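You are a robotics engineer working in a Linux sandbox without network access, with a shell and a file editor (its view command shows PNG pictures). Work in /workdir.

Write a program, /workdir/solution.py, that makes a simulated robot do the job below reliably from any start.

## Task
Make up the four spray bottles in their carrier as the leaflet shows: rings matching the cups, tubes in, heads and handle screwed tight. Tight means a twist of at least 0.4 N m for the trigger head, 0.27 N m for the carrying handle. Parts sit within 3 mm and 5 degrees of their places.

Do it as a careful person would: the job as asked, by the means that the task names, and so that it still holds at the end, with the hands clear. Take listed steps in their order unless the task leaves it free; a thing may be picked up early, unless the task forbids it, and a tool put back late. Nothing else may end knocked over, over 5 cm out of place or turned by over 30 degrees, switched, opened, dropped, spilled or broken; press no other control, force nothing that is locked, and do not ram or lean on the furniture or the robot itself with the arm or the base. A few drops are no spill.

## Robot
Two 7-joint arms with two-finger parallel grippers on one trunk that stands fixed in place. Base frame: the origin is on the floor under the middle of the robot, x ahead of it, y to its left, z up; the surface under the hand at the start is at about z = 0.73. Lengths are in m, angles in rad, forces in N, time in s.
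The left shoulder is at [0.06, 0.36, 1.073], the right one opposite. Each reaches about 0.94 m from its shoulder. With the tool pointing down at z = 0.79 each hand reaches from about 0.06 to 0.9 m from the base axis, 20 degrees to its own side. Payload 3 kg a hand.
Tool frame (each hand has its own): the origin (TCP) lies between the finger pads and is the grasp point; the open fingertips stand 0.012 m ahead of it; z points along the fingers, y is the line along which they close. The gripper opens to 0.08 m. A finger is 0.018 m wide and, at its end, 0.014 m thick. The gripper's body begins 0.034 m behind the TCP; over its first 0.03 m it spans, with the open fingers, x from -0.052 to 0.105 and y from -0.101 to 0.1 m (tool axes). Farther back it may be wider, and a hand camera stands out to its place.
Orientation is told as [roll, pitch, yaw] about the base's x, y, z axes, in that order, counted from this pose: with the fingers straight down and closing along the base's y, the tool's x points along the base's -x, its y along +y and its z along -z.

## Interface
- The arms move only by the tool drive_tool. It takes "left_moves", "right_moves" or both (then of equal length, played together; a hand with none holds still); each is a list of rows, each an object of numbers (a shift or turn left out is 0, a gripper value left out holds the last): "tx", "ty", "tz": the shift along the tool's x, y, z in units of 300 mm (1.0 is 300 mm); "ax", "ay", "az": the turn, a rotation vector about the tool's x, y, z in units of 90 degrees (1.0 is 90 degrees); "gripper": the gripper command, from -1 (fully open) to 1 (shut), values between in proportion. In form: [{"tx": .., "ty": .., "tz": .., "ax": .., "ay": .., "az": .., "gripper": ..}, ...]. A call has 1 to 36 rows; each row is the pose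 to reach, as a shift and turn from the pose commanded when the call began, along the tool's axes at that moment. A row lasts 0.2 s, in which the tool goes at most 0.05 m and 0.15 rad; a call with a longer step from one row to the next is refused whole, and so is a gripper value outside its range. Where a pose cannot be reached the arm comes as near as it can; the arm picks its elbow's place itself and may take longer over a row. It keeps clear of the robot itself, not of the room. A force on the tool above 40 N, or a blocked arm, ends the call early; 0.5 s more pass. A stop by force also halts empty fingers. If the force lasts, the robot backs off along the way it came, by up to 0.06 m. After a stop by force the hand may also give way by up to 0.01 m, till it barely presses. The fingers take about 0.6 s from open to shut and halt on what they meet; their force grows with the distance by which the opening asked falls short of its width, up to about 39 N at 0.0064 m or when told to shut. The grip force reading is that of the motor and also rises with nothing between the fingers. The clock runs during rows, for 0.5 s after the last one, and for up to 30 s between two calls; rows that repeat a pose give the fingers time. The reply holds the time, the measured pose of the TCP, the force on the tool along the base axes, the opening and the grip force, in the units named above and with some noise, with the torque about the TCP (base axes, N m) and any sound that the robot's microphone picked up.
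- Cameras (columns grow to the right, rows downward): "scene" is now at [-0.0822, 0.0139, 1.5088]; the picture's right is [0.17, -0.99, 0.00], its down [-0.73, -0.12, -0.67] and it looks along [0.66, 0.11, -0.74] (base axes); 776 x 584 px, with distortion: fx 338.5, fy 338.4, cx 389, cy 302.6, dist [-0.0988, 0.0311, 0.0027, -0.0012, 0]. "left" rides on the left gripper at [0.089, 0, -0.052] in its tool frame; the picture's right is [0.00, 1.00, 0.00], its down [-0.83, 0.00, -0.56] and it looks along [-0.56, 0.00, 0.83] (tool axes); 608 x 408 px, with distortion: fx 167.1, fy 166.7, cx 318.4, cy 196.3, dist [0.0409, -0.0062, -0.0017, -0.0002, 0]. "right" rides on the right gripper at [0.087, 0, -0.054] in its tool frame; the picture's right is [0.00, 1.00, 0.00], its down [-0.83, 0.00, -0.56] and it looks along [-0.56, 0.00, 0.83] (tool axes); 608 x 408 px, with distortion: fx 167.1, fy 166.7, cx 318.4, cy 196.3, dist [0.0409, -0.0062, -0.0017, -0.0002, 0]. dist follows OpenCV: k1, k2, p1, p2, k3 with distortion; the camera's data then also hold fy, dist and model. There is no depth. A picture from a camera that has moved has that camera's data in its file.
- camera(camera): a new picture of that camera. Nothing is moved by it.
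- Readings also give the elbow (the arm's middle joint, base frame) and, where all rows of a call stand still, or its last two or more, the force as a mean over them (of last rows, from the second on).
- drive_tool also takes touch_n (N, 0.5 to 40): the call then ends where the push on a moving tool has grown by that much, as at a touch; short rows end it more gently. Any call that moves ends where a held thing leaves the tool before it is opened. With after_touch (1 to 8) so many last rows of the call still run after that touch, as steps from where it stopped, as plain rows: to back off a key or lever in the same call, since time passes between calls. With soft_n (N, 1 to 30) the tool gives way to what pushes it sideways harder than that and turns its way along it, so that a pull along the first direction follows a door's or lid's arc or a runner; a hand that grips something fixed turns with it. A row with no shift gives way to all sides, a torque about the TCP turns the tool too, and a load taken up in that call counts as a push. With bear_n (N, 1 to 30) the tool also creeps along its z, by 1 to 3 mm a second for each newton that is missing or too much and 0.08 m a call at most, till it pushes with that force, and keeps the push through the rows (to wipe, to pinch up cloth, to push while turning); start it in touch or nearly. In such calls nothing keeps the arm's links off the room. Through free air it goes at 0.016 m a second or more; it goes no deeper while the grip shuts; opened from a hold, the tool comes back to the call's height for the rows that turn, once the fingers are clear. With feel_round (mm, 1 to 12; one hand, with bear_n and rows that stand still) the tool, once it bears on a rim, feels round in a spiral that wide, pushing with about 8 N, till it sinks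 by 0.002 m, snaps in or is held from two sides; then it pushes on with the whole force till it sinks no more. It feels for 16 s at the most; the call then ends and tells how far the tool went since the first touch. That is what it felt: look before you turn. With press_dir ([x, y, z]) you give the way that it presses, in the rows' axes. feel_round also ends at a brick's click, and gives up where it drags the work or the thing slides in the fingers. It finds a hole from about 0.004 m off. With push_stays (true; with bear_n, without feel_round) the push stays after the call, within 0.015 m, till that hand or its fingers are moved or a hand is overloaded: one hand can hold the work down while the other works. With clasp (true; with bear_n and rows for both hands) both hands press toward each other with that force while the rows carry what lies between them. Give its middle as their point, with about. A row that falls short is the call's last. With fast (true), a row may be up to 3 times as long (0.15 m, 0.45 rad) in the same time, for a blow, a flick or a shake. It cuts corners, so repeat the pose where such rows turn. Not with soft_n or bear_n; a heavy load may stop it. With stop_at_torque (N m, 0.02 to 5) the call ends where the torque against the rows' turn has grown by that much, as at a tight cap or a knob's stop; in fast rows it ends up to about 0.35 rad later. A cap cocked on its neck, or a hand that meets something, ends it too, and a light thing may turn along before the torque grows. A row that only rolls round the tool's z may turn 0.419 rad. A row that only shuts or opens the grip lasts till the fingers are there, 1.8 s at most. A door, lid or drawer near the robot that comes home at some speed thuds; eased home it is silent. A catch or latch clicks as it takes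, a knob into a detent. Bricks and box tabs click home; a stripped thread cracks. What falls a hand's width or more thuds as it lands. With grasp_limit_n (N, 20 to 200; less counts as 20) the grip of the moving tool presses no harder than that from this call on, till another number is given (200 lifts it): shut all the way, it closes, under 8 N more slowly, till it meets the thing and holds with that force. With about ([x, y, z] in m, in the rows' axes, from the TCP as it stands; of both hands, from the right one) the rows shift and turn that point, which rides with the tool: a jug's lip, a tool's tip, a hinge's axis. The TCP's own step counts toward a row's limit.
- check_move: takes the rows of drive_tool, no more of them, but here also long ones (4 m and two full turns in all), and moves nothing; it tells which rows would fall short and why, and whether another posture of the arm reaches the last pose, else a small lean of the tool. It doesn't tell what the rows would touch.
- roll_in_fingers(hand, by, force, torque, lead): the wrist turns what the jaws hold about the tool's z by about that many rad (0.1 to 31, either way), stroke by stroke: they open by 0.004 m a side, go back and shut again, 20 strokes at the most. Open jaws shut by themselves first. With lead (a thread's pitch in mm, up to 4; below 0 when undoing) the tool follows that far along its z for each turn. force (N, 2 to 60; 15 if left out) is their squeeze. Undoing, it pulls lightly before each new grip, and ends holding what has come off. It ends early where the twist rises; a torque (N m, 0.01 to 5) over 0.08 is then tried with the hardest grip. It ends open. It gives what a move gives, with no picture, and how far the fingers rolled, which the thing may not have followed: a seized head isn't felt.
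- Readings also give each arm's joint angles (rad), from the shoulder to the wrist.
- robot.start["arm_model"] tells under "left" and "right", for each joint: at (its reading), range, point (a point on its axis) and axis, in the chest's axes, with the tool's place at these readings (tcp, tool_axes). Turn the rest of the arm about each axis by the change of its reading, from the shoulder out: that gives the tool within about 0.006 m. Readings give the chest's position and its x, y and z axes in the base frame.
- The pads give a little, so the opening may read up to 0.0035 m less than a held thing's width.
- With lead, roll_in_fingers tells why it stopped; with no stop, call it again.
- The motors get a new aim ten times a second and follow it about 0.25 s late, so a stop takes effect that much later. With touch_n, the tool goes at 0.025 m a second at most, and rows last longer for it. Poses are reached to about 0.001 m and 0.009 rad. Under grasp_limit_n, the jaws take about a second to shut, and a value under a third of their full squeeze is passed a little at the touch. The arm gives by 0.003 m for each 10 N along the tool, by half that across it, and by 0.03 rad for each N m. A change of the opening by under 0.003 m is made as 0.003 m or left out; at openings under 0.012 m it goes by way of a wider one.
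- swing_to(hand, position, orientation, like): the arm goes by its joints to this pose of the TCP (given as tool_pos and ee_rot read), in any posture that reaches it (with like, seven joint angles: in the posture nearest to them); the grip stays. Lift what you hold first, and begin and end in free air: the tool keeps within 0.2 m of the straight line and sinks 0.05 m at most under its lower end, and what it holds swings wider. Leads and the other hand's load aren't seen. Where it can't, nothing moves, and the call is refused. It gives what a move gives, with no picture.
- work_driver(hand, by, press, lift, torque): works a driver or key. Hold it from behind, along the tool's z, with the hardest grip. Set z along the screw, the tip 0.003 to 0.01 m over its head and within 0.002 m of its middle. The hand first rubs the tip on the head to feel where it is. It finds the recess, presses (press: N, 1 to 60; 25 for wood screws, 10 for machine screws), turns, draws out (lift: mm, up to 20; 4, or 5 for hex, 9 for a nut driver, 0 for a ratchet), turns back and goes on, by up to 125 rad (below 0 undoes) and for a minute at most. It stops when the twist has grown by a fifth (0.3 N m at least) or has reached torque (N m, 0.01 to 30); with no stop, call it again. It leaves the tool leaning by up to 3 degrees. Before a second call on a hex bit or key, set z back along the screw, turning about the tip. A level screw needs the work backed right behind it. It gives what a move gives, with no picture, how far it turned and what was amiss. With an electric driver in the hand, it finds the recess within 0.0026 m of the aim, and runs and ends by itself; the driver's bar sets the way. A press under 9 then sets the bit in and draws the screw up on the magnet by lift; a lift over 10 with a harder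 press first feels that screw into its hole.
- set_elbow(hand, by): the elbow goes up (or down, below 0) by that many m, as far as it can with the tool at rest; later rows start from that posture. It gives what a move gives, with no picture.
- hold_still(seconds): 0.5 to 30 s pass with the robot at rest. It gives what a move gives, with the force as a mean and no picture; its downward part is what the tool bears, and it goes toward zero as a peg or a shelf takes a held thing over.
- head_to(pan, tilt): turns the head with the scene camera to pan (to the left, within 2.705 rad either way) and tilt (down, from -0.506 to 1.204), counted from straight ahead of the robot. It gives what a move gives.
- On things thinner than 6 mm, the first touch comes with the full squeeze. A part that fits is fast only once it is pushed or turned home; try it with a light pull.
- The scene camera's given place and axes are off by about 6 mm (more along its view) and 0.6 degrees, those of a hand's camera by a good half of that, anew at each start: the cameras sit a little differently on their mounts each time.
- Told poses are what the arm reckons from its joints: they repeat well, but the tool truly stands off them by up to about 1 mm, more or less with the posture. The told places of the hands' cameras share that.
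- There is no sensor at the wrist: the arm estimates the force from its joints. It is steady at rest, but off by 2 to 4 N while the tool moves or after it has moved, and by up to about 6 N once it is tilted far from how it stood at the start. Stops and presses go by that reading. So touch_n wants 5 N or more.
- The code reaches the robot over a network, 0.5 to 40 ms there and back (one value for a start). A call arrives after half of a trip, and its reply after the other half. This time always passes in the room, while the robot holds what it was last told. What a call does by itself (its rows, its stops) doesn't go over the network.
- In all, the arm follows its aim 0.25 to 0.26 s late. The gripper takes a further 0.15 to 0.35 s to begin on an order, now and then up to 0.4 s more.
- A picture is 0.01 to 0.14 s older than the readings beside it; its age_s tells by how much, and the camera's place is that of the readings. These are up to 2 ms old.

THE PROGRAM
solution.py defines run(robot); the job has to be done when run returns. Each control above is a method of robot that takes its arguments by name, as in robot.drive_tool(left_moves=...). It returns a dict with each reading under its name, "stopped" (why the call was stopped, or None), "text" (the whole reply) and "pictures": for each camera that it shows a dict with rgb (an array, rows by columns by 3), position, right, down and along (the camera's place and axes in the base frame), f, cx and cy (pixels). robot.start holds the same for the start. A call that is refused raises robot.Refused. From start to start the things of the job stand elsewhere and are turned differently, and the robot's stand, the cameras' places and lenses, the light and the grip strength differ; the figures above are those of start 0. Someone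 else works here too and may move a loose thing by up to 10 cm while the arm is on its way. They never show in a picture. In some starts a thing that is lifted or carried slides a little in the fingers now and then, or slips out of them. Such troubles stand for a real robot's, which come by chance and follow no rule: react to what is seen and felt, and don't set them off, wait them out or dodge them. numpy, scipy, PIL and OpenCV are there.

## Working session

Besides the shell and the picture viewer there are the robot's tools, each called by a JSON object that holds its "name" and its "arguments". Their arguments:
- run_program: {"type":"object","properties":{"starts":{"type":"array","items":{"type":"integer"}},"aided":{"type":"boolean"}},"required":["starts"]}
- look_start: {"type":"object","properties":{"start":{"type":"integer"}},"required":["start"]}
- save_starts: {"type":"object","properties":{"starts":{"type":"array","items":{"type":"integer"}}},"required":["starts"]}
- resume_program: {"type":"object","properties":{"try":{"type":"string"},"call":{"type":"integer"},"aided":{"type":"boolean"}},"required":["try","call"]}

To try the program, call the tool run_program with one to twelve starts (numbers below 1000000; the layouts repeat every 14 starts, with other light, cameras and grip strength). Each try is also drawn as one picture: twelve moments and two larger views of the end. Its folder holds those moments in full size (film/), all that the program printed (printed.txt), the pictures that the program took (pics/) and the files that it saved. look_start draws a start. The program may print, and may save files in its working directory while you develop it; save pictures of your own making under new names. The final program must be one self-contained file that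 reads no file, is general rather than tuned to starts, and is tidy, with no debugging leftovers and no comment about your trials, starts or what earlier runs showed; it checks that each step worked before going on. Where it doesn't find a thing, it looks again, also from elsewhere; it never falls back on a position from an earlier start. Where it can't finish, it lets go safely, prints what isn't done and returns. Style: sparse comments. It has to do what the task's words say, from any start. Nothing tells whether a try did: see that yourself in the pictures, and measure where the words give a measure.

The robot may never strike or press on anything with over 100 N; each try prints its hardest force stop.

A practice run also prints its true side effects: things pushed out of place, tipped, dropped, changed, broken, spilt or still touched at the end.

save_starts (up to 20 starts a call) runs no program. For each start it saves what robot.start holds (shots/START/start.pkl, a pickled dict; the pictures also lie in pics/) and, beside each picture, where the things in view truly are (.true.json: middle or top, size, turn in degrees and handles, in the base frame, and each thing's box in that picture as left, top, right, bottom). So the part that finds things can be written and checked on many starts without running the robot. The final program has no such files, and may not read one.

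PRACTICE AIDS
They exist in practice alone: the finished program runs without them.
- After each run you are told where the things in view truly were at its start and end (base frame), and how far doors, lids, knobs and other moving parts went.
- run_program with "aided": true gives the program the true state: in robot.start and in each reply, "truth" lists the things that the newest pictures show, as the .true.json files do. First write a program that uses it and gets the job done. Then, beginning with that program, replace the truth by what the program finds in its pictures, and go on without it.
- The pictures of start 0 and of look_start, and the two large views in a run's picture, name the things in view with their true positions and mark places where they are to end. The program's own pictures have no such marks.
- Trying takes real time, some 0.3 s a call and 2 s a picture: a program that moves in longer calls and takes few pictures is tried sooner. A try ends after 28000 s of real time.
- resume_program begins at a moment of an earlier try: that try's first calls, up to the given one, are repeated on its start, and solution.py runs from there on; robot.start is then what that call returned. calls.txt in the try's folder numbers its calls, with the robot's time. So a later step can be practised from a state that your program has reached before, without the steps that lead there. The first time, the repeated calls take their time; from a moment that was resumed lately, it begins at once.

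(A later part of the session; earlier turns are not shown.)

```bash
cd /workdir; cat dev/p5_world.py
```

```text
class Part:
    def __init__(self, kind, pose, state='loose'):
        self.kind, self.pose, self.state = kind, pose, state

    @property
    def middle(self):
        return self.pose(self.kind.middle)

    @property
    def upright(self):
        return self.pose.z[2] > 0.7


def within(points, bounds, margin=0.0):
    return np.all([(points[..., i] > lo - margin) & (points[..., i] < hi + margin) for i, (lo, hi) in enumerate(bounds)], 0)


def grid(xs, ys, z):
    return np.stack(np.meshgrid(xs, ys, [z], indexing='ij'), -1)[:, :, 0]


class World:
    """What stands where."""

    def __init__(self, station, colours):
        self.station, self.colours, self.leaflet, self.parts = station, colours, [], []

    def cups(self, station=None):
        return [((station or self.station) * Pose(place), CUP[colour]) for place, colour in zip(CUP_PLACES, self.colours)]

    def things(self, but=()):
        fixed = [(self.station, FIXTURE)] + self.cups() + self.leaflet
        return fixed + [(part.pose, part.kind.solids) for part in self.parts if part not in but]

    def ground(self, points, margin=0.0):
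        return self.station.p[2] - BOARD_THICKNESS * ~within(self.station.inv()(points), BOARD, margin)

    def cast(self, view):
        """The camera's colour cast, told from the board's wood."""
        points = grid(np.arange(-.2, .11, .01), np.arange(-.42, .42, .01), 0).reshape(-1, 3)
        points = self.station(points[abs(points[:, :2]).max(1) > .12])
        c = np.log(sample(view.rgb, view.project(points[view.shows(points)])).clip(1, 255))
        return np.exp(np.median(c - c[:, 1:2], 0) + np.median(c[:, 1])) / [156, 130, 95]

    def prepare(self, view):
        """Tells the view where it sees the bare board or desk, against which a clear bottle shows."""
        d, back = view.directions(), self.station.inv()
        eye, local = back(view.pose.p), d @ np.float32(back.R.T)
        on_board, on_desk = (within(eye + local * ((z - eye[2]) / np.minimum(local[..., 2:], -1e-3)), bounds, margin)
                             for z, bounds, margin in ((0, BOARD, -.002), (-BOARD_THICKNESS, DESK, -.004)))
        blocked = hidden(view.pose.p, view.pose.p + unit(d[::4, ::4].reshape(-1, 3)), view.blockers)
        blocked = cv2.resize(blocked.reshape(d[::4, ::4].shape[:2]).astype(np.uint8), d.shape[1::-1])
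        view.free = cv2.dilate(blocked, np.ones((7, 7))) == 0
        view.ground, view.tint = on_desk & view.free, np.where(on_board, .47, .27).astype(np.float32)
        view.maps.pop('clear', None)
        return view


def find_carrier(view):
    """The carrier's rough place and the colours of its cups, or None."""
    places = grid(np.arange(.3, 1.0, .006), np.arange(-.4, .4, .006), BOARD_Z).reshape(-1, 1, 3)
    best = (0.0,)
    for yaw in np.arange(-40, 41, 10) * DEG:
        rims = [view.project(places + (circle(.03, CUP_HEIGHT, 10) + place) @ rot(Z * yaw).T) for place in CUP_PLACES]
        fits = np.sqrt(np.clip([[sample(view.share(c), uv).mean(1) for c in COLOURS] for uv in rims], 0, 1))
        for order in permutations(range(4)):
            score = fits[range(4), order].mean(0)
            i = score.argmax()
            if score[i] > best[0]:
                best = score[i], Pose(places[i, 0], rot(Z * yaw)), [COLOURS[k] for k in order]
    return World(*best[1:]) if best[0] > .75 else None


def cup_sights(view, cups):
    return [(view, *cup, [other for other in cups if other is not cup]) for cup in cups]


def calibrate_scene(world, view):
    def sights(x):
        view.mount = x
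        return cup_sights(view, world.cups()) + [(view, world.station, BOARD_TOP, [])]

    sigma = [.006, .006, .012, .01, .01, .01]
    x = fit(np.zeros(6), sigma, lambda x: sights(x)[:4], (10, 6, 3, 2))[0]
    view.mount = fit(x, sigma, sights, (5, 3, 2, 1.5), np.zeros(6))[0]
    return view.mount


def calibrate_hand(world, views, tool, gap):
    """The camera's mount and the carrier's place, from the cups in several views and the finger pads in the first."""
    def station(x):
        return world.station.turned(Z * x[3]).shifted(x[:3])

    def sights(x, board=()):
        for view in views + [bare]:
            view.mount = x[4:]
        cups = world.cups(station(x))
        return ([s for view in views for s in cup_sights(view, cups)] + [(bare, tool, finger_pads, [])]
                + [(view, station(x), board, cups + [(station(x), FIXTURE)]) for view in views if board])

    bare, finger_pads = copy(views[0]), pads(gap)
    bare.blockers = ()
    sigma = [.012, .012, .001, .05, .004, .004, .008, .008, .008, .008]
    x = fit(np.zeros(10), sigma, sights, (14, 10, 7, 5, 3, 2))[0]
    x, agreement, _ = fit(x, sigma, lambda x: sights(x, BOARD_TOP), (3, 2, 1.5), np.zeros(10))
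    sights(x)
    return x[4:], station(x), agreement


def find_leaflet(world, views):
    def place(x):
        return world.station * Pose([x[0], x[1], -BOARD_THICKNESS], rot(Z * x[2]) @ rot(Y * x[3]))

    def frame(inset):
        y, z = .21 - inset, .302 - inset
        corners = vec([0, y, inset], [0, y, z], [0, -y, z], [0, -y, inset], [0, y, inset])
        return np.vstack([np.linspace(a, b, 12) for a, b in zip(corners, corners[1:])])

    places = grid(np.arange(.1, .35, .006), np.arange(-.3, .3, .006), 0).reshape(-1, 1, 3)
    light, best = np.log(cv2.GaussianBlur(views[0].rgb[..., 1], (0, 0), .6) + 4), (-1.0,)
    for yaw in np.arange(-27, 28, 3) * DEG:
        inside, outside = (sample(light, views[0].project(places @ world.station.R.T + place([0, 0, yaw, 26 * DEG])(frame(m))))
                           for m in (.004, -.008))
        score = np.clip(inside - outside, -.3, .3).mean(1)
        best = max(best, (score.max(), *places[score.argmax(), 0, :2], yaw))
    if best[0] < .12:
        return []
    x = fit([*best[1:], 26 * DEG], [.01, .01, .03, .05], lambda x: [(v, place(x), LEAFLET, []) for v in views], (6, 4, 3, 2))[0]
    return [(place(x), LEAFLET), (place(x * [1, 1, 1, 0]), LEAFLET_FOOT)]


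def probes(kind, rest):
    """Points in and beside a resting part, each with the colour to test there and a weight."""
    found, around = [], circle(1, 0, 8)
    for s in kind.solids:
        if s.bore:
            inner = circle((s.bore[0] + s.verts[:, 0].max()) / 2, s.middle[2], 10)
        else:
            inner = s.spread(max(.008, s.radius / 2.5))
            inner = s.middle + (inner - s.middle) * np.maximum(.6, 1 - .005 / np.linalg.norm(inner - s.middle, axis=1))[:, None]
            inner = inner[np.linspace(0, len(inner) - 1, min(len(inner), 8 + int(200 * s.radius))).astype(int)]
        corners = rest(s.verts)
        outer = corners[np.argmax(corners @ around.T + 1e-6 * corners[:, 2:], 0)] + .009 * around
        outer = outer[np.min([o.distance(rest.inv()(outer)) for o in kind.solids], 0) > .005]
        weight = s.radius ** 1.5 / sum(o.radius ** 1.5 for o in kind.solids)
        found += [(p, s.colour, weight / len(inner)) for p in rest(inner)] + [(p, s.colour, -.05 * weight) for p in outer]
    return found


class Search:
    """Finds parts that rest on the desk, from several views at once."""
    STEP, PAD, PROBES = .003, 45, {}

    def __init__(self, world, views, near=None, radius=.15):
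        self.world, self.views = world, views
        corners = world.station(box((-.26, .36), (-.6, .63), [0])) if near is None else near + radius * vec(-X - Y, X + Y)
        lo, hi = corners.min(0) - self.PAD * self.STEP, corners.max(0) + self.PAD * self.STEP
        self.cells = grid(np.arange(lo[0], hi[0], self.STEP), np.arange(lo[1], hi[1], self.STEP), 0)
        self.cells[..., 2] = world.ground(self.cells)
        self.pixels, self.evidence, self.layers = {}, {}, {}
        self.covers, self.taken = [{} for _ in views], []
        for thing in world.things():
            self.cover(*thing)

    def cover(self, pose, solids):
        """Marks what a known thing hides and explains."""
        for view, masks in zip(self.views, self.covers):
            for s in solids:
                view.paint(masks.setdefault(s.colour or 'any', np.zeros(view.rgb.shape[:2], np.uint8)), pose, s, 1)
        for s in solids:
            corners = pose(s.middle + .85 * (s.verts - s.middle))
            cells = ((corners - self.cells[0, 0])[:, 1::-1] / self.STEP).round().astype(np.int32)
            if s.colour != 'any':
                self.taken.append((cv2.convexHull(cells), corners[:, 2].min() - BOARD_Z, corners[:, 2].max() - BOARD_Z))
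        self.evidence, self.layers = {}, {}

    def witness(self, colour):
        """For each view, the log likelihood of the colour times its weight, and the weight."""
        if colour not in self.evidence:
            self.evidence[colour] = []
            for view, masks in zip(self.views, self.covers):
                share, covered = view.share(colour), np.any(list(masks.values()), 0)
                if colour == 'clear':
                    weight = np.float32(view.ground & ~covered)
                else:
                    alike = (colour, 'any') + (('clear',) if colour in ('white', 'dark') else ())
                    explained = np.any([m for c, m in masks.items() if c in alike], 0)
                    telling = view.free if colour in COLOURS else view.ground
                    weight = np.float32(telling * np.where(covered, share * ~explained, 1))
                self.evidence[colour].append(np.dstack([np.log(share + .3) * weight, weight]))
        return self.evidence[colour]

    def layer(self, colour, height):
        if height not in self.pixels:
            points = self.cells + Z * height
            self.pixels[height] = [np.where(((points - v.pose.p) @ v.pose.z > .02)[..., None], v.project(points), -9).astype(np.float32)
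                                   for v in self.views]
        if (colour, height) not in self.layers:
            total = sum(cv2.remap(e, uv, None, cv2.INTER_LINEAR) for e, uv in zip(self.witness(colour), self.pixels[height]))
            self.layers[colour, height] = np.exp((total[..., 0] - .2) / (total[..., 1] + .3)) - .3
            for outline, low, high in self.taken:
                if low < height < high:
                    cv2.fillConvexPoly(self.layers[colour, height], outline, -.3)
        return self.layers[colour, height]

    def candidates(self, kind):
        """The best place for each way to rest, best first."""
        if kind not in self.PROBES:
            self.PROBES[kind] = [probes(kind, rest) for rest in kind.rests]
        pad, found = self.PAD, []
        places = self.cells[pad:-pad, pad:-pad]
        rows, columns = places.shape[:2]
        for rest, marks in zip(kind.rests, self.PROBES[kind]):
            score = np.zeros((rows, columns), np.float32)
            for p, colour, weight in marks:
                i, j = pad + np.round(p[:2] / self.STEP).astype(int)
                step = .006 if p[2] < .03 else .012
                layer = self.layer(colour, round(step * round(p[2] / step), 3))
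                score = cv2.scaleAdd(layer[i:i + rows, j:j + columns], weight, score)
            at = np.unravel_index(score.argmax(), score.shape)
            found.append((float(score[at]), rest.shifted(places[at])))
        return sorted(found, key=lambda f: -f[0])

    def best(self, kind):
        """The likeliest part of that kind, and how sure it is."""
        tried, found = [], []
        for score, pose in self.candidates(kind):
            if len(tried) < 4 and all(norm(pose.p - p.p) > .03 or norm(rotvec(pose.R @ p.R.T)) > .7 for p in tried):
                tried.append(pose)
                part = Part(kind, pose)
                part.pose, agreement = refine(self.world, part, self.views)
                found.append((score * (agreement + .3), part, score, agreement))
        return max(found, key=lambda f: f[0])


def refine(world, part, views, shift=.006, reaches=(6, 4, 3, 2, 1.5)):
    """A resting part's pose fitted to the views, and the share of its outline that agrees."""
    stands = part.upright and part.kind not in RINGS.values()
    uneven = np.ptp(world.ground(part.pose(part.kind.skin[::5]) + box((-.006, .006), (-.006, .006), [0])[:, None])) > 0
    tilt = .01 if stands else .03 if part.kind is BOTTLE else .25 if uneven else .1
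    others = [(pose, [s for s in solids if s.colour != 'clear']) for pose, solids in world.things([part])
              if norm((pose.p - part.middle)[:2]) < .3 or pose is world.station]

    def pose(x):
        return part.pose.turned(x[3:], part.middle).shifted(x[:3])

    x, agreement, _ = fit(np.zeros(6), [shift, shift, .004 if uneven else .001, tilt, tilt, .15],
                          lambda x: [(view, pose(x), part.kind.solids, others) for view in views], reaches)
    return pose(x), agreement
```

```bash
cd /workdir; cat dev/dv.py dev/w0.py dev/rec.py dev/e2.py dev/v1.py dev/v4.py
```

```text
import os
os.environ['OMP_NUM_THREADS']='1'; os.environ['OPENBLAS_NUM_THREADS']='1'
import glob,pickle,json,time,sys
for f in sorted(glob.glob('/workdir/dev/p[0-9]*_*.py')): exec(compile(open(f).read(),f,'exec'))
np.set_printoptions(precision=4,suppress=True,linewidth=200)
CAR={0:(.65,.05),1:(.65,.05),2:(.6,.05),6:(.6,.05),3:(.75,-.05),4:(.65,0),5:(.7,0),7:(.55,.05),8:(.5,0),9:(.6,-.1),12:(.6,-.1),10:(.65,-.05),11:(.65,-.05),13:(.75,0)}
def load(run):
    f=open(glob.glob(f'/workdir/runs/{run}*')[0]+'/shots.pkl','rb'); out=[]
    while True:
        try: x=pickle.load(f)
        except EOFError: return out
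        out+=x if isinstance(x,list) else [x]
def overlay(v,uv,sc=4,pad=12,flip=False,size=None,text=None):
    if not isinstance(uv,list): uv=[uv]
    a=np.vstack(uv)
    b=[max(0,int(a[:,0].min())-pad),max(0,int(a[:,1].min())-pad),min(int(v.size[0]),int(a[:,0].max())+pad),min(int(v.size[1]),int(a[:,1].max())+pad)] if len(a) else [0,0,608,408]
    if b[2]-b[0]<5 or b[3]-b[1]<5: b=[0,0,608,408]
    if size: sc=size/max(b[2]-b[0],b[3]-b[1])
    im=cv2.resize(np.clip(v.rgb[b[1]:b[3],b[0]:b[2],::-1]*1.25,0,255).astype(np.uint8),None,fx=sc,fy=sc,interpolation=cv2.INTER_CUBIC)
    cols=[(0,255,255),(255,0,255),(255,255,0),(0,0,255)]
    for i,u in enumerate(uv):
        for q in np.clip((u-b[:2]+0.5)*sc-0.5,-999,9999): cv2.circle(im,(int(round(q[0]*16)),int(round(q[1]*16))),14,cols[i%4],-1,cv2.LINE_AA,4)
    im=im[::-1,::-1].copy() if flip else im
    if text: cv2.putText(im,text,(3,14),0,0.45,(0,255,255),1,cv2.LINE_AA)
    return im
def tile(ims,cols,name='/workdir/dev/a.png'):
    H=max(i.shape[0] for i in ims); W=max(i.shape[1] for i in ims)
    ims=[cv2.copyMakeBorder(i,0,H-i.shape[0],0,W-i.shape[1],0) for i in ims]
    while len(ims)%cols: ims.append(ims[0]*0)
    cv2.imwrite(name,np.vstack([np.hstack(ims[i:i+cols]) for i in range(0,len(ims),cols)]))
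def fit_shape(x,sigma,sights,reaches,verbose=True):
    """like fit, but solids may depend on x: residual by nearest outline point"""
    x=np.array(x,float); sigma=np.array(sigma,float); mean=x.copy()
    for reach in reaches:
        marks=[]
        for view,pose,solids,others in sights(x):
            P,uv,n,col=contour(view,pose,solids,others); off,ok=find_edges(view,uv,n,col,reach)
            P=P[ok]
            # bind each point to the closest hull edge of its solid, or to a bore circle
            binds=[]
            best=np.full(len(P),1e9); B=np.zeros((len(P),4))
            for k,s in enumerate(solids):
                a=s.verts[s.edges[:,2]]; d=s.verts[s.edges[:,3]]-a
                t=np.clip(np.einsum('pej,ej->pe',P[:,None]-a,d)/np.sum(d*d,1),0,1); dist=np.linalg.norm(a+t[...,None]*d-P[:,None],axis=2); j=dist.argmin(1) if len(P) else np.zeros(0,int); r=np.arange(len(P)); m=dist[r,j]<best
                best[m]=dist[r,j][m]; B[m]=np.c_[np.full(len(P),k),s.edges[j,2],s.edges[j,3],t[r,j]][m]
                if s.bore:
                    for w in (1,2):
                        dd=np.hypot(np.hypot(P[:,0],P[:,1])-s.bore[0],P[:,2]-s.bore[w]); m=dd<best; best[m]=dd[m]; B[m]=np.c_[np.full(len(P),k),np.full(len(P),-w),np.zeros(len(P)),np.arctan2(P[:,1],P[:,0])][m]
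            marks.append((B,n[ok],(uv+off[:,None]*n)[ok]))
        def misses(y,split=False):
            out=[]
            for (view,pose,solids,_),(B,n,e) in zip(sights(y),marks):
                P=np.zeros((len(B),3))
                for k,s in enumerate(solids):
                    m=(B[:,0]==k)&(B[:,1]>=0); b=B[m]; P[m]=s.verts[b[:,1].astype(int)]*(1-b[:,3:])+s.verts[b[:,2].astype(int)]*b[:,3:]
                    for w in (1,2):
                        m=(B[:,0]==k)&(B[:,1]==-w)
                        if m.any(): P[m]=np.c_[s.bore[0]*np.cos(B[m,3]),s.bore[0]*np.sin(B[m,3]),np.full(m.sum(),s.bore[w])]
                out.append(np.sum((view.project(pose(P))-e)*n,1))
            return out if split else np.concatenate(out)
        r=misses(x); J=np.stack([(misses(x+1e-3*sigma*e)-r)/1e-3 for e in np.eye(len(x))],1); step=np.zeros(len(x))
        for scale in np.geomspace(reach,max(.4,reach/4),5):
            w=1/(1+((r+J@step)/scale)**2)/(4*max(.4,reach/4)**2); H=J.T@(J*w[:,None])+np.eye(len(x)); step=-np.linalg.solve(H,J.T@(w*r)+(x-mean)/sigma)
        x=x+step*sigma; r=misses(x)
        if verbose: print(reach,len(r),'med',round(np.median(abs(r)),3),'in',round(np.mean(abs(r)<.8),2))
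    sights(x)
    return x,sigma*np.sqrt(np.diag(np.linalg.inv(H))),misses(x,True),marks
from dv import *
st=pickle.load(open(sorted(glob.glob('/workdir/shots/*/start.pkl'))[0],'rb'))
for side in ('left','right'):
    c=Chain(st['arm_model'][side],Pose(st['chest position'],np.transpose(st['chest axes'])))
    print(c.range.T); p,R,pts,ax=c.forward(np.array([[0,0,0,2.,0,1.14,0]])); print(p,R[0],'\n',np.c_[pts[0],ax[0]])
print(st['head pan, tilt'], st.keys())


import pickle
SHOTS=[]
_picture=Link.picture
def _rec(self,camera):
    r=self.robot.camera(camera=camera); pic=dict(r['pictures'][camera]); rd=self.reading
    pic.update(cam=camera,truth=r.get('truth'),tag=TAG[0],t=rd['t'],reading={k:v for k,v in rd.items() if k not in('pictures','arm_model','text','truth')})
    if camera!='scene':
        pic['pose']=(np.array(rd[camera+'_tool_pos']),Rotation.from_euler('xyz',rd[camera+'_ee_rot']).as_matrix()@DOWN); pic['gap']=rd[camera+'_finger_gap']
    pickle.dump(pic,open('shots.pkl','ab')); SHOTS.append(pic)
    return pic
TAG=['']
Link.picture=_rec
np.set_printoptions(precision=4,suppress=True,linewidth=200)
def run(robot):
    import time
    link=Link(robot); L,R=Hand(link,'left'),Hand(link,'right')
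    T={}
    for x in robot.start['truth']: T[tuple(x['centre'])]=x
    for h in (L,R):
        h.line(Pose(level(h.pose.p,1.15),DOWN),gap=.08); h.line(Pose([.3,.36*h.sign,1.22],DOWN))
    link.picture('scene')
    for x in SHOTS[-1]['truth']: T[tuple(x['centre'])]=x
    tubes=np.array([x['centre'] for x in T.values() if 'tube' in x['name']])
    c=vec(tubes[:,0].mean()-.0913,tubes[:,1].mean()+.28,0)
    def view(h,eye,yaw,pitch,tag):
        Rt=rot(Z*yaw*DEG)@rot(Y*pitch*DEG)@DOWN; P=Pose(eye-Rt@LENS.p,Rt)
        h.line(P); TAG[0]=tag; h.look()
        if h.off(P)>.003: print('short',tag,h.off(P))
    for h in (R,L):
        h.line(Pose(c+[-.05,0,1.1],DOWN))
        view(h,c+[-.08,0,.99],0,0,'cal'); view(h,c+[-.03,-.08,1.0],70,0,'cal'); view(h,c+[-.03,.08,1.0],-70,0,'cal')
        h.line(Pose(c+[-.05,0,1.1],DOWN))
        if h is R:
            view(h,c+[-.14,-.28,1.05],0,15,'survey'); view(h,c+[0,-.28,1.02],0,0,'tubes')
        else:
            view(h,c+[-.14,.22,1.15],0,10,'survey'); view(h,c+[-.02,.42,1.15],0,10,'survey')
            for x in T.values():
                if 'bottle' in x['name'] and x['tilt']>45:
                    p=np.array(x['centre']); view(h,level(p,1.12)-[.1,0,0],0,0,'lying'); view(h,level(p,1.03)-[.06,0,0],0,0,'lying') if norm((p-c-[.05,.385,0])[:2])>.17 else 0
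                    h.line(Pose(level(h.pose.p,1.1),DOWN))
        h.line(Pose(level(h.pose.p,1.15),DOWN)); h.line(Pose([.3,.36*h.sign,1.22],DOWN))
    TAG[0]='scene2'
    link.call('head_to',pan=.3,tilt=.85); link.picture('scene')
from dv import *
RUNS=['018_start0','018_start2','018_start3']+['019_start%d'%i for i in (19,20,22,24,26,27)]
def view(s,mount=np.zeros(6),cast=np.ones(3)):
    bl=[] if s['cam']=='scene' else [(Pose(*s['pose']),[block((-.03,.024),(-.11,.11),(-.13,-.032))]+fingers(s['gap'],.0008))]
    return View(s,mount,bl,cast)
def setup(run):
    sh=load(run); w=find_carrier(view(sh[0]))
    casts={c:w.cast(view(sh[i])) for c,i in (('scene',0),('right',1),('left',6))}; M={}; S=[]
    for side,idx in (('right',(1,2,3)),('left',(6,7,8))):
        M[side],st,ag=calibrate_hand(w,[view(sh[i],cast=casts[side]) for i in idx],Pose(*sh[idx[0]]['pose']),sh[idx[0]]['gap']); S.append(st); w.station=st
    w.station=S[0].toward(S[1],.5); w.station.p[2]=BOARD_Z
    M['scene']=calibrate_scene(w,view(sh[0],cast=casts['scene']))
    V=[w.prepare(view(s,M[s['cam']],casts[s['cam']])) for s in sh]
    w.leaflet=find_leaflet(w,V[:11]); T={}
    for s in sh:
        for x in s['truth']: T[tuple(x['centre'])]=x
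    return sh,w,V,list(T.values())
if __name__=='__main__':
    t=time.time(); sh,w,V,T=setup(sys.argv[1]); print(w.colours,w.station.p,time.time()-t)
    ims=[]
    for i in (0,9,10):
        v=V[i]; g=lambda m:(np.clip(m,0,1)*255).astype(np.uint8)
        im=[np.clip(v.rgb[...,::-1],0,255).astype(np.uint8),np.dstack([g(v.share('clear')*v.ground),g(v.share('white')),g(v.share('dark'))]),np.dstack([g(v.share('blue')+v.share('black')/2),g(v.share('green')+v.share('yellow')+v.share('black')/2),g(v.share('red')+v.share('yellow')+v.share('black')/2)])]
        ims+=[m[40:400,90:698] if i==0 else m[::-1,::-1] for m in im]
    tile(ims,3)
from v1 import *
W={}
for run in RUNS:
    sh,w,V,T=setup(run); use=[V[i] for i in (0,1,4,5,6,9,10)]
    w.parts=[Part(k,w.station*Pose(p),'home') for k,p in HOMES]; S=Search(w,use)
    for kind,n in [(HEAD,4)]+[(k,1) for k in RINGS.values()]+[(BOTTLE,4)]:
        for i in range(n):
            p=S.best(kind)[1]; w.parts.append(p); S.cover(p.pose,kind.solids)
    print(run,w.station.p,round(bearing(w.station.R[:,0]),4),[np.round(p.pose.R[2],2).tolist() for p in w.parts if p.kind is HEAD])
    W[int(run.split('start')[1])%14]=((w.station.p,w.station.R),[(p.p,p.R) for p,_ in w.leaflet],[(p.kind.name,p.pose.p,p.pose.R,p.state) for p in w.parts])
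pickle.dump(W,open('worlds.pkl','wb'))
```

View /workdir/start0/pics/000_scene.png

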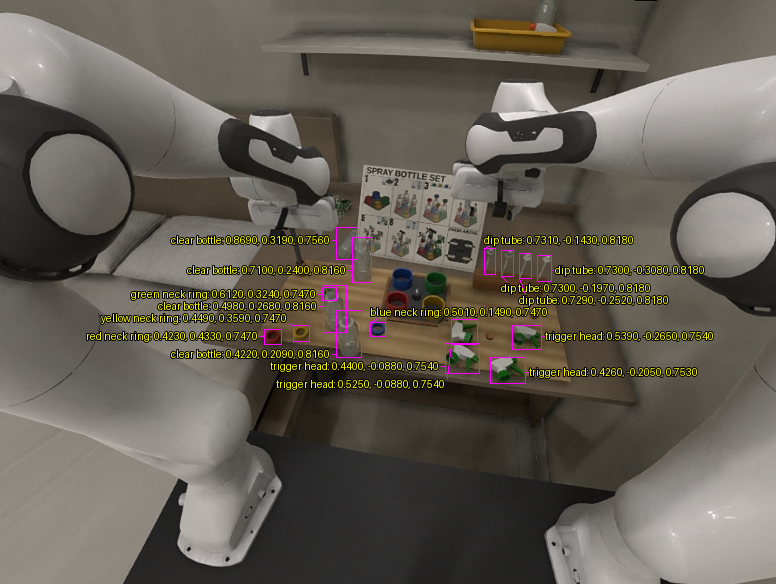

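```bash
cd /workdir; head -c 5000 dev/things.txt; ls runs shots
```

```text
--- 0
   blue neck ring [0.501, 0.149, 0.747] [0.042, 0.042, 0.013] -127.0 0 {}
   clear bottle [0.422, 0.209, 0.816] [0.054, 0.054, 0.15] 177.0 0 {}
   clear bottle [0.498, 0.268, 0.816] [0.054, 0.054, 0.15] 179.0 0 {}
   clear bottle [0.71, 0.24, 0.816] [0.054, 0.054, 0.15] -90.0 0 {}
   clear bottle [0.869, 0.319, 0.756] [0.054, 0.054, 0.15] -97.0 90 {}
   dip tube [0.729, -0.252, 0.818] [0.023, 0.023, 0.154] -90.0 1 {}
   dip tube [0.73, -0.308, 0.818] [0.023, 0.023, 0.154] -90.0 0 {}
   dip tube [0.73, -0.197, 0.818] [0.023, 0.023, 0.154] -90.0 0 {}
   dip tube [0.731, -0.143, 0.818] [0.023, 0.023, 0.154] -90.0 1 {}
   green neck ring [0.612, 0.324, 0.747] [0.042, 0.042, 0.013] -129.0 0 {}
   red neck ring [0.423, 0.433, 0.747] [0.042, 0.042, 0.013] 9.0 0 {}
   trigger head [0.426, -0.205, 0.753] [0.079, 0.032, 0.06] 106.0 96 {}
   trigger head [0.44, -0.088, 0.754] [0.079, 0.032, 0.06] 53.0 99 {}
   trigger head [0.525, -0.088, 0.754] [0.079, 0.032, 0.06] 158.0 99 {}
   trigger head [0.539, -0.265, 0.754] [0.079, 0.032, 0.06] 69.0 99 {}
   yellow neck ring [0.449, 0.359, 0.747] [0.042, 0.042, 0.013] 85.0 0 {}
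--- 1
   blue neck ring [0.486, 0.301, 0.747] [0.042, 0.042, 0.013] 41.0 0 {}
   clear bottle [0.44, 0.414, 0.816] [0.054, 0.054, 0.15] 85.0 0 {}
   clear bottle [0.562, 0.35, 0.816] [0.054, 0.054, 0.15] -83.0 0 {}
   clear bottle [0.723, 0.197, 0.816] [0.054, 0.054, 0.15] 59.0 0 {}
   clear bottle [0.739, 0.379, 0.816] [0.054, 0.054, 0.15] -169.0 0 {}
   dip tube [0.729, -0.251, 0.818] [0.023, 0.023, 0.154] -90.0 1 {}
   dip tube [0.73, -0.307, 0.818] [0.023, 0.023, 0.154] -90.0 0 {}
   dip tube [0.73, -0.197, 0.818] [0.023, 0.023, 0.154] -90.0 0 {}
   dip tube [0.731, -0.143, 0.818] [0.023, 0.023, 0.154] -90.0 1 {}
   green neck ring [0.598, 0.233, 0.747] [0.042, 0.042, 0.013] 32.0 0 {}
   red neck ring [0.425, 0.107, 0.747] [0.042, 0.042, 0.013] -72.0 0 {}
   trigger head [0.498, -0.379, 0.75] [0.079, 0.032, 0.06] 72.0 97 {}
   trigger head [0.501, -0.055, 0.754] [0.079, 0.032, 0.06] -7.0 99 {}
   trigger head [0.513, -0.122, 0.754] [0.079, 0.032, 0.06] -7.0 99 {}
   trigger head [0.612, -0.097, 0.754] [0.079, 0.032, 0.06] -79.0 99 {}
   yellow neck ring [0.547, 0.458, 0.747] [0.042, 0.042, 0.013] 74.0 0 {}
--- 2
   blue neck ring [0.49, 0.492, 0.745] [0.042, 0.042, 0.013] -96.0 26 {}
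   clear bottle [0.483, 0.228, 0.816] [0.054, 0.054, 0.15] -105.0 0 {}
   clear bottle [0.583, 0.333, 0.816] [0.054, 0.054, 0.15] -54.0 0 {}
   clear bottle [0.641, 0.21, 0.816] [0.054, 0.054, 0.15] -105.0 0 {}
   clear bottle [0.829, 0.426, 0.757] [0.054, 0.054, 0.15] -84.0 90 {}
   dip tube [0.679, -0.252, 0.818] [0.023, 0.023, 0.154] -90.0 1 {}
   dip tube [0.68, -0.308, 0.818] [0.023, 0.023, 0.154] -90.0 0 {}
   dip tube [0.68, -0.197, 0.818] [0.023, 0.023, 0.154] -90.0 0 {}
   dip tube [0.681, -0.143, 0.818] [0.023, 0.023, 0.154] -90.0 1 {}
   green neck ring [0.359, 0.404, 0.744] [0.042, 0.042, 0.013] 5.0 22 {}
   red neck ring [0.415, 0.514, 0.736] [0.042, 0.042, 0.013] 67.0 0 {}
   trigger head [0.455, 0.035, 0.754] [0.079, 0.032, 0.06] -3.0 92 {}
   trigger head [0.489, -0.262, 0.754] [0.079, 0.032, 0.06] 112.0 99 {}
   trigger head [0.539, -0.398, 0.746] [0.079, 0.032, 0.06] -66.0 97 {}
   trigger head [0.547, -0.099, 0.754] [0.079, 0.032, 0.06] -36.0 99 {}
   yellow neck ring [0.364, 0.273, 0.745] [0.042, 0.042, 0.013] -99.0 27 {}
--- 3
   blue neck ring [0.512, 0.237, 0.744] [0.042, 0.042, 0.013] 27.0 24 {}
   clear bottle [0.523, 0.058, 0.816] [0.054, 0.054, 0.15] -59.0 0 {}
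   clear bottle [0.763, 0.281, 0.816] [0.054, 0.054, 0.15] 81.0 0 {}
   clear bottle [0.824, 0.1, 0.816] [0.054, 0.054, 0.15] -123.0 0 {}
   clear bottle [0.906, 0.245, 0.805] [0.054, 0.054, 0.15] 5.0 0 {}
   dip tube [0.83, -0.408, 0.818] [0.023, 0.023, 0.154] -90.0 0 {}
   dip tube [0.83, -0.352, 0.818] [0.023, 0.023, 0.154] -90.0 0 {}
   dip tube [0.83, -0.297, 0.818] [0.023, 0.023, 0.154] -90.0 0 {}
   dip tube [0.831, -0.243, 0.818] [0.023, 0.023, 0.154] -90.0 1 {}
   green neck ring [0.663, 0.282, 0.747] [0.042, 0.042, 0.013] 43.0 0 {}
   red neck ring [0.737, 0.156, 0.747] [0.042, 0.042, 0.013] -134.0 0 {}
   trigger head [0.538, -0.425, 0.754] [0.079, 0.032, 0.06] 0.0 99 {}
   trigger head [0.552, -0.095, 0.754] [0.079, 0.032, 0.06] -93.0 99 {}
   trigger head [0.662, -0.45, 0.754] [0.079, 0.032, 0.06] -117.0 99 {}
   trigger head [0.753, -0.333, 0.754] [0.079, 0.032, 0.06] 34.0 99 {}
   yellow neck ring [0.666, 0.357, 0.747] [0.042, 0.042, 0.013] -58.0 0 {}
--- 4
   blue neck ring [0.462, 0.061, 0.747] [0.042, 0.042, 0.013] 156.0 0 {}
   clear bottle [0.486, 0.31, 0.816] [0.054, 0.054, 0.15] -176.0 0 {}
   clear bottle [0.583, 0.365, 0.816] [0.054, 0.054, 0.15] 179.0 0 {}
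   clear bottle [0.678, 0.236, 0.816] [0.054, 0.054, 0.15] 32.0 0 {}
   clear bottle [0.789, 0.362, 0.805] [0.054, 0.054, 0.15] -55.0 0 {}
   dip tube [0.729, -0.301, 0.818] [0.023, 0.023, 0.154] -90.0 1 {}
   dip tube [0.73, -0.358, 0.818] [0.023, 0.02runs:
002_start1
003_start1
004_start1
005_start1
006_start1
007_start1
008_start1
009_start1
010_start1
011_start1
012_start1
013_start1
014_start1
015_start1
016_start1
017_start1
018_start0
018_start2
018_start3
019_start19
019_start20
019_start22
019_start24
019_start26
019_start27

shots:
0
1
10
11
12
13
2
3
4
5
6
7
8
9
```

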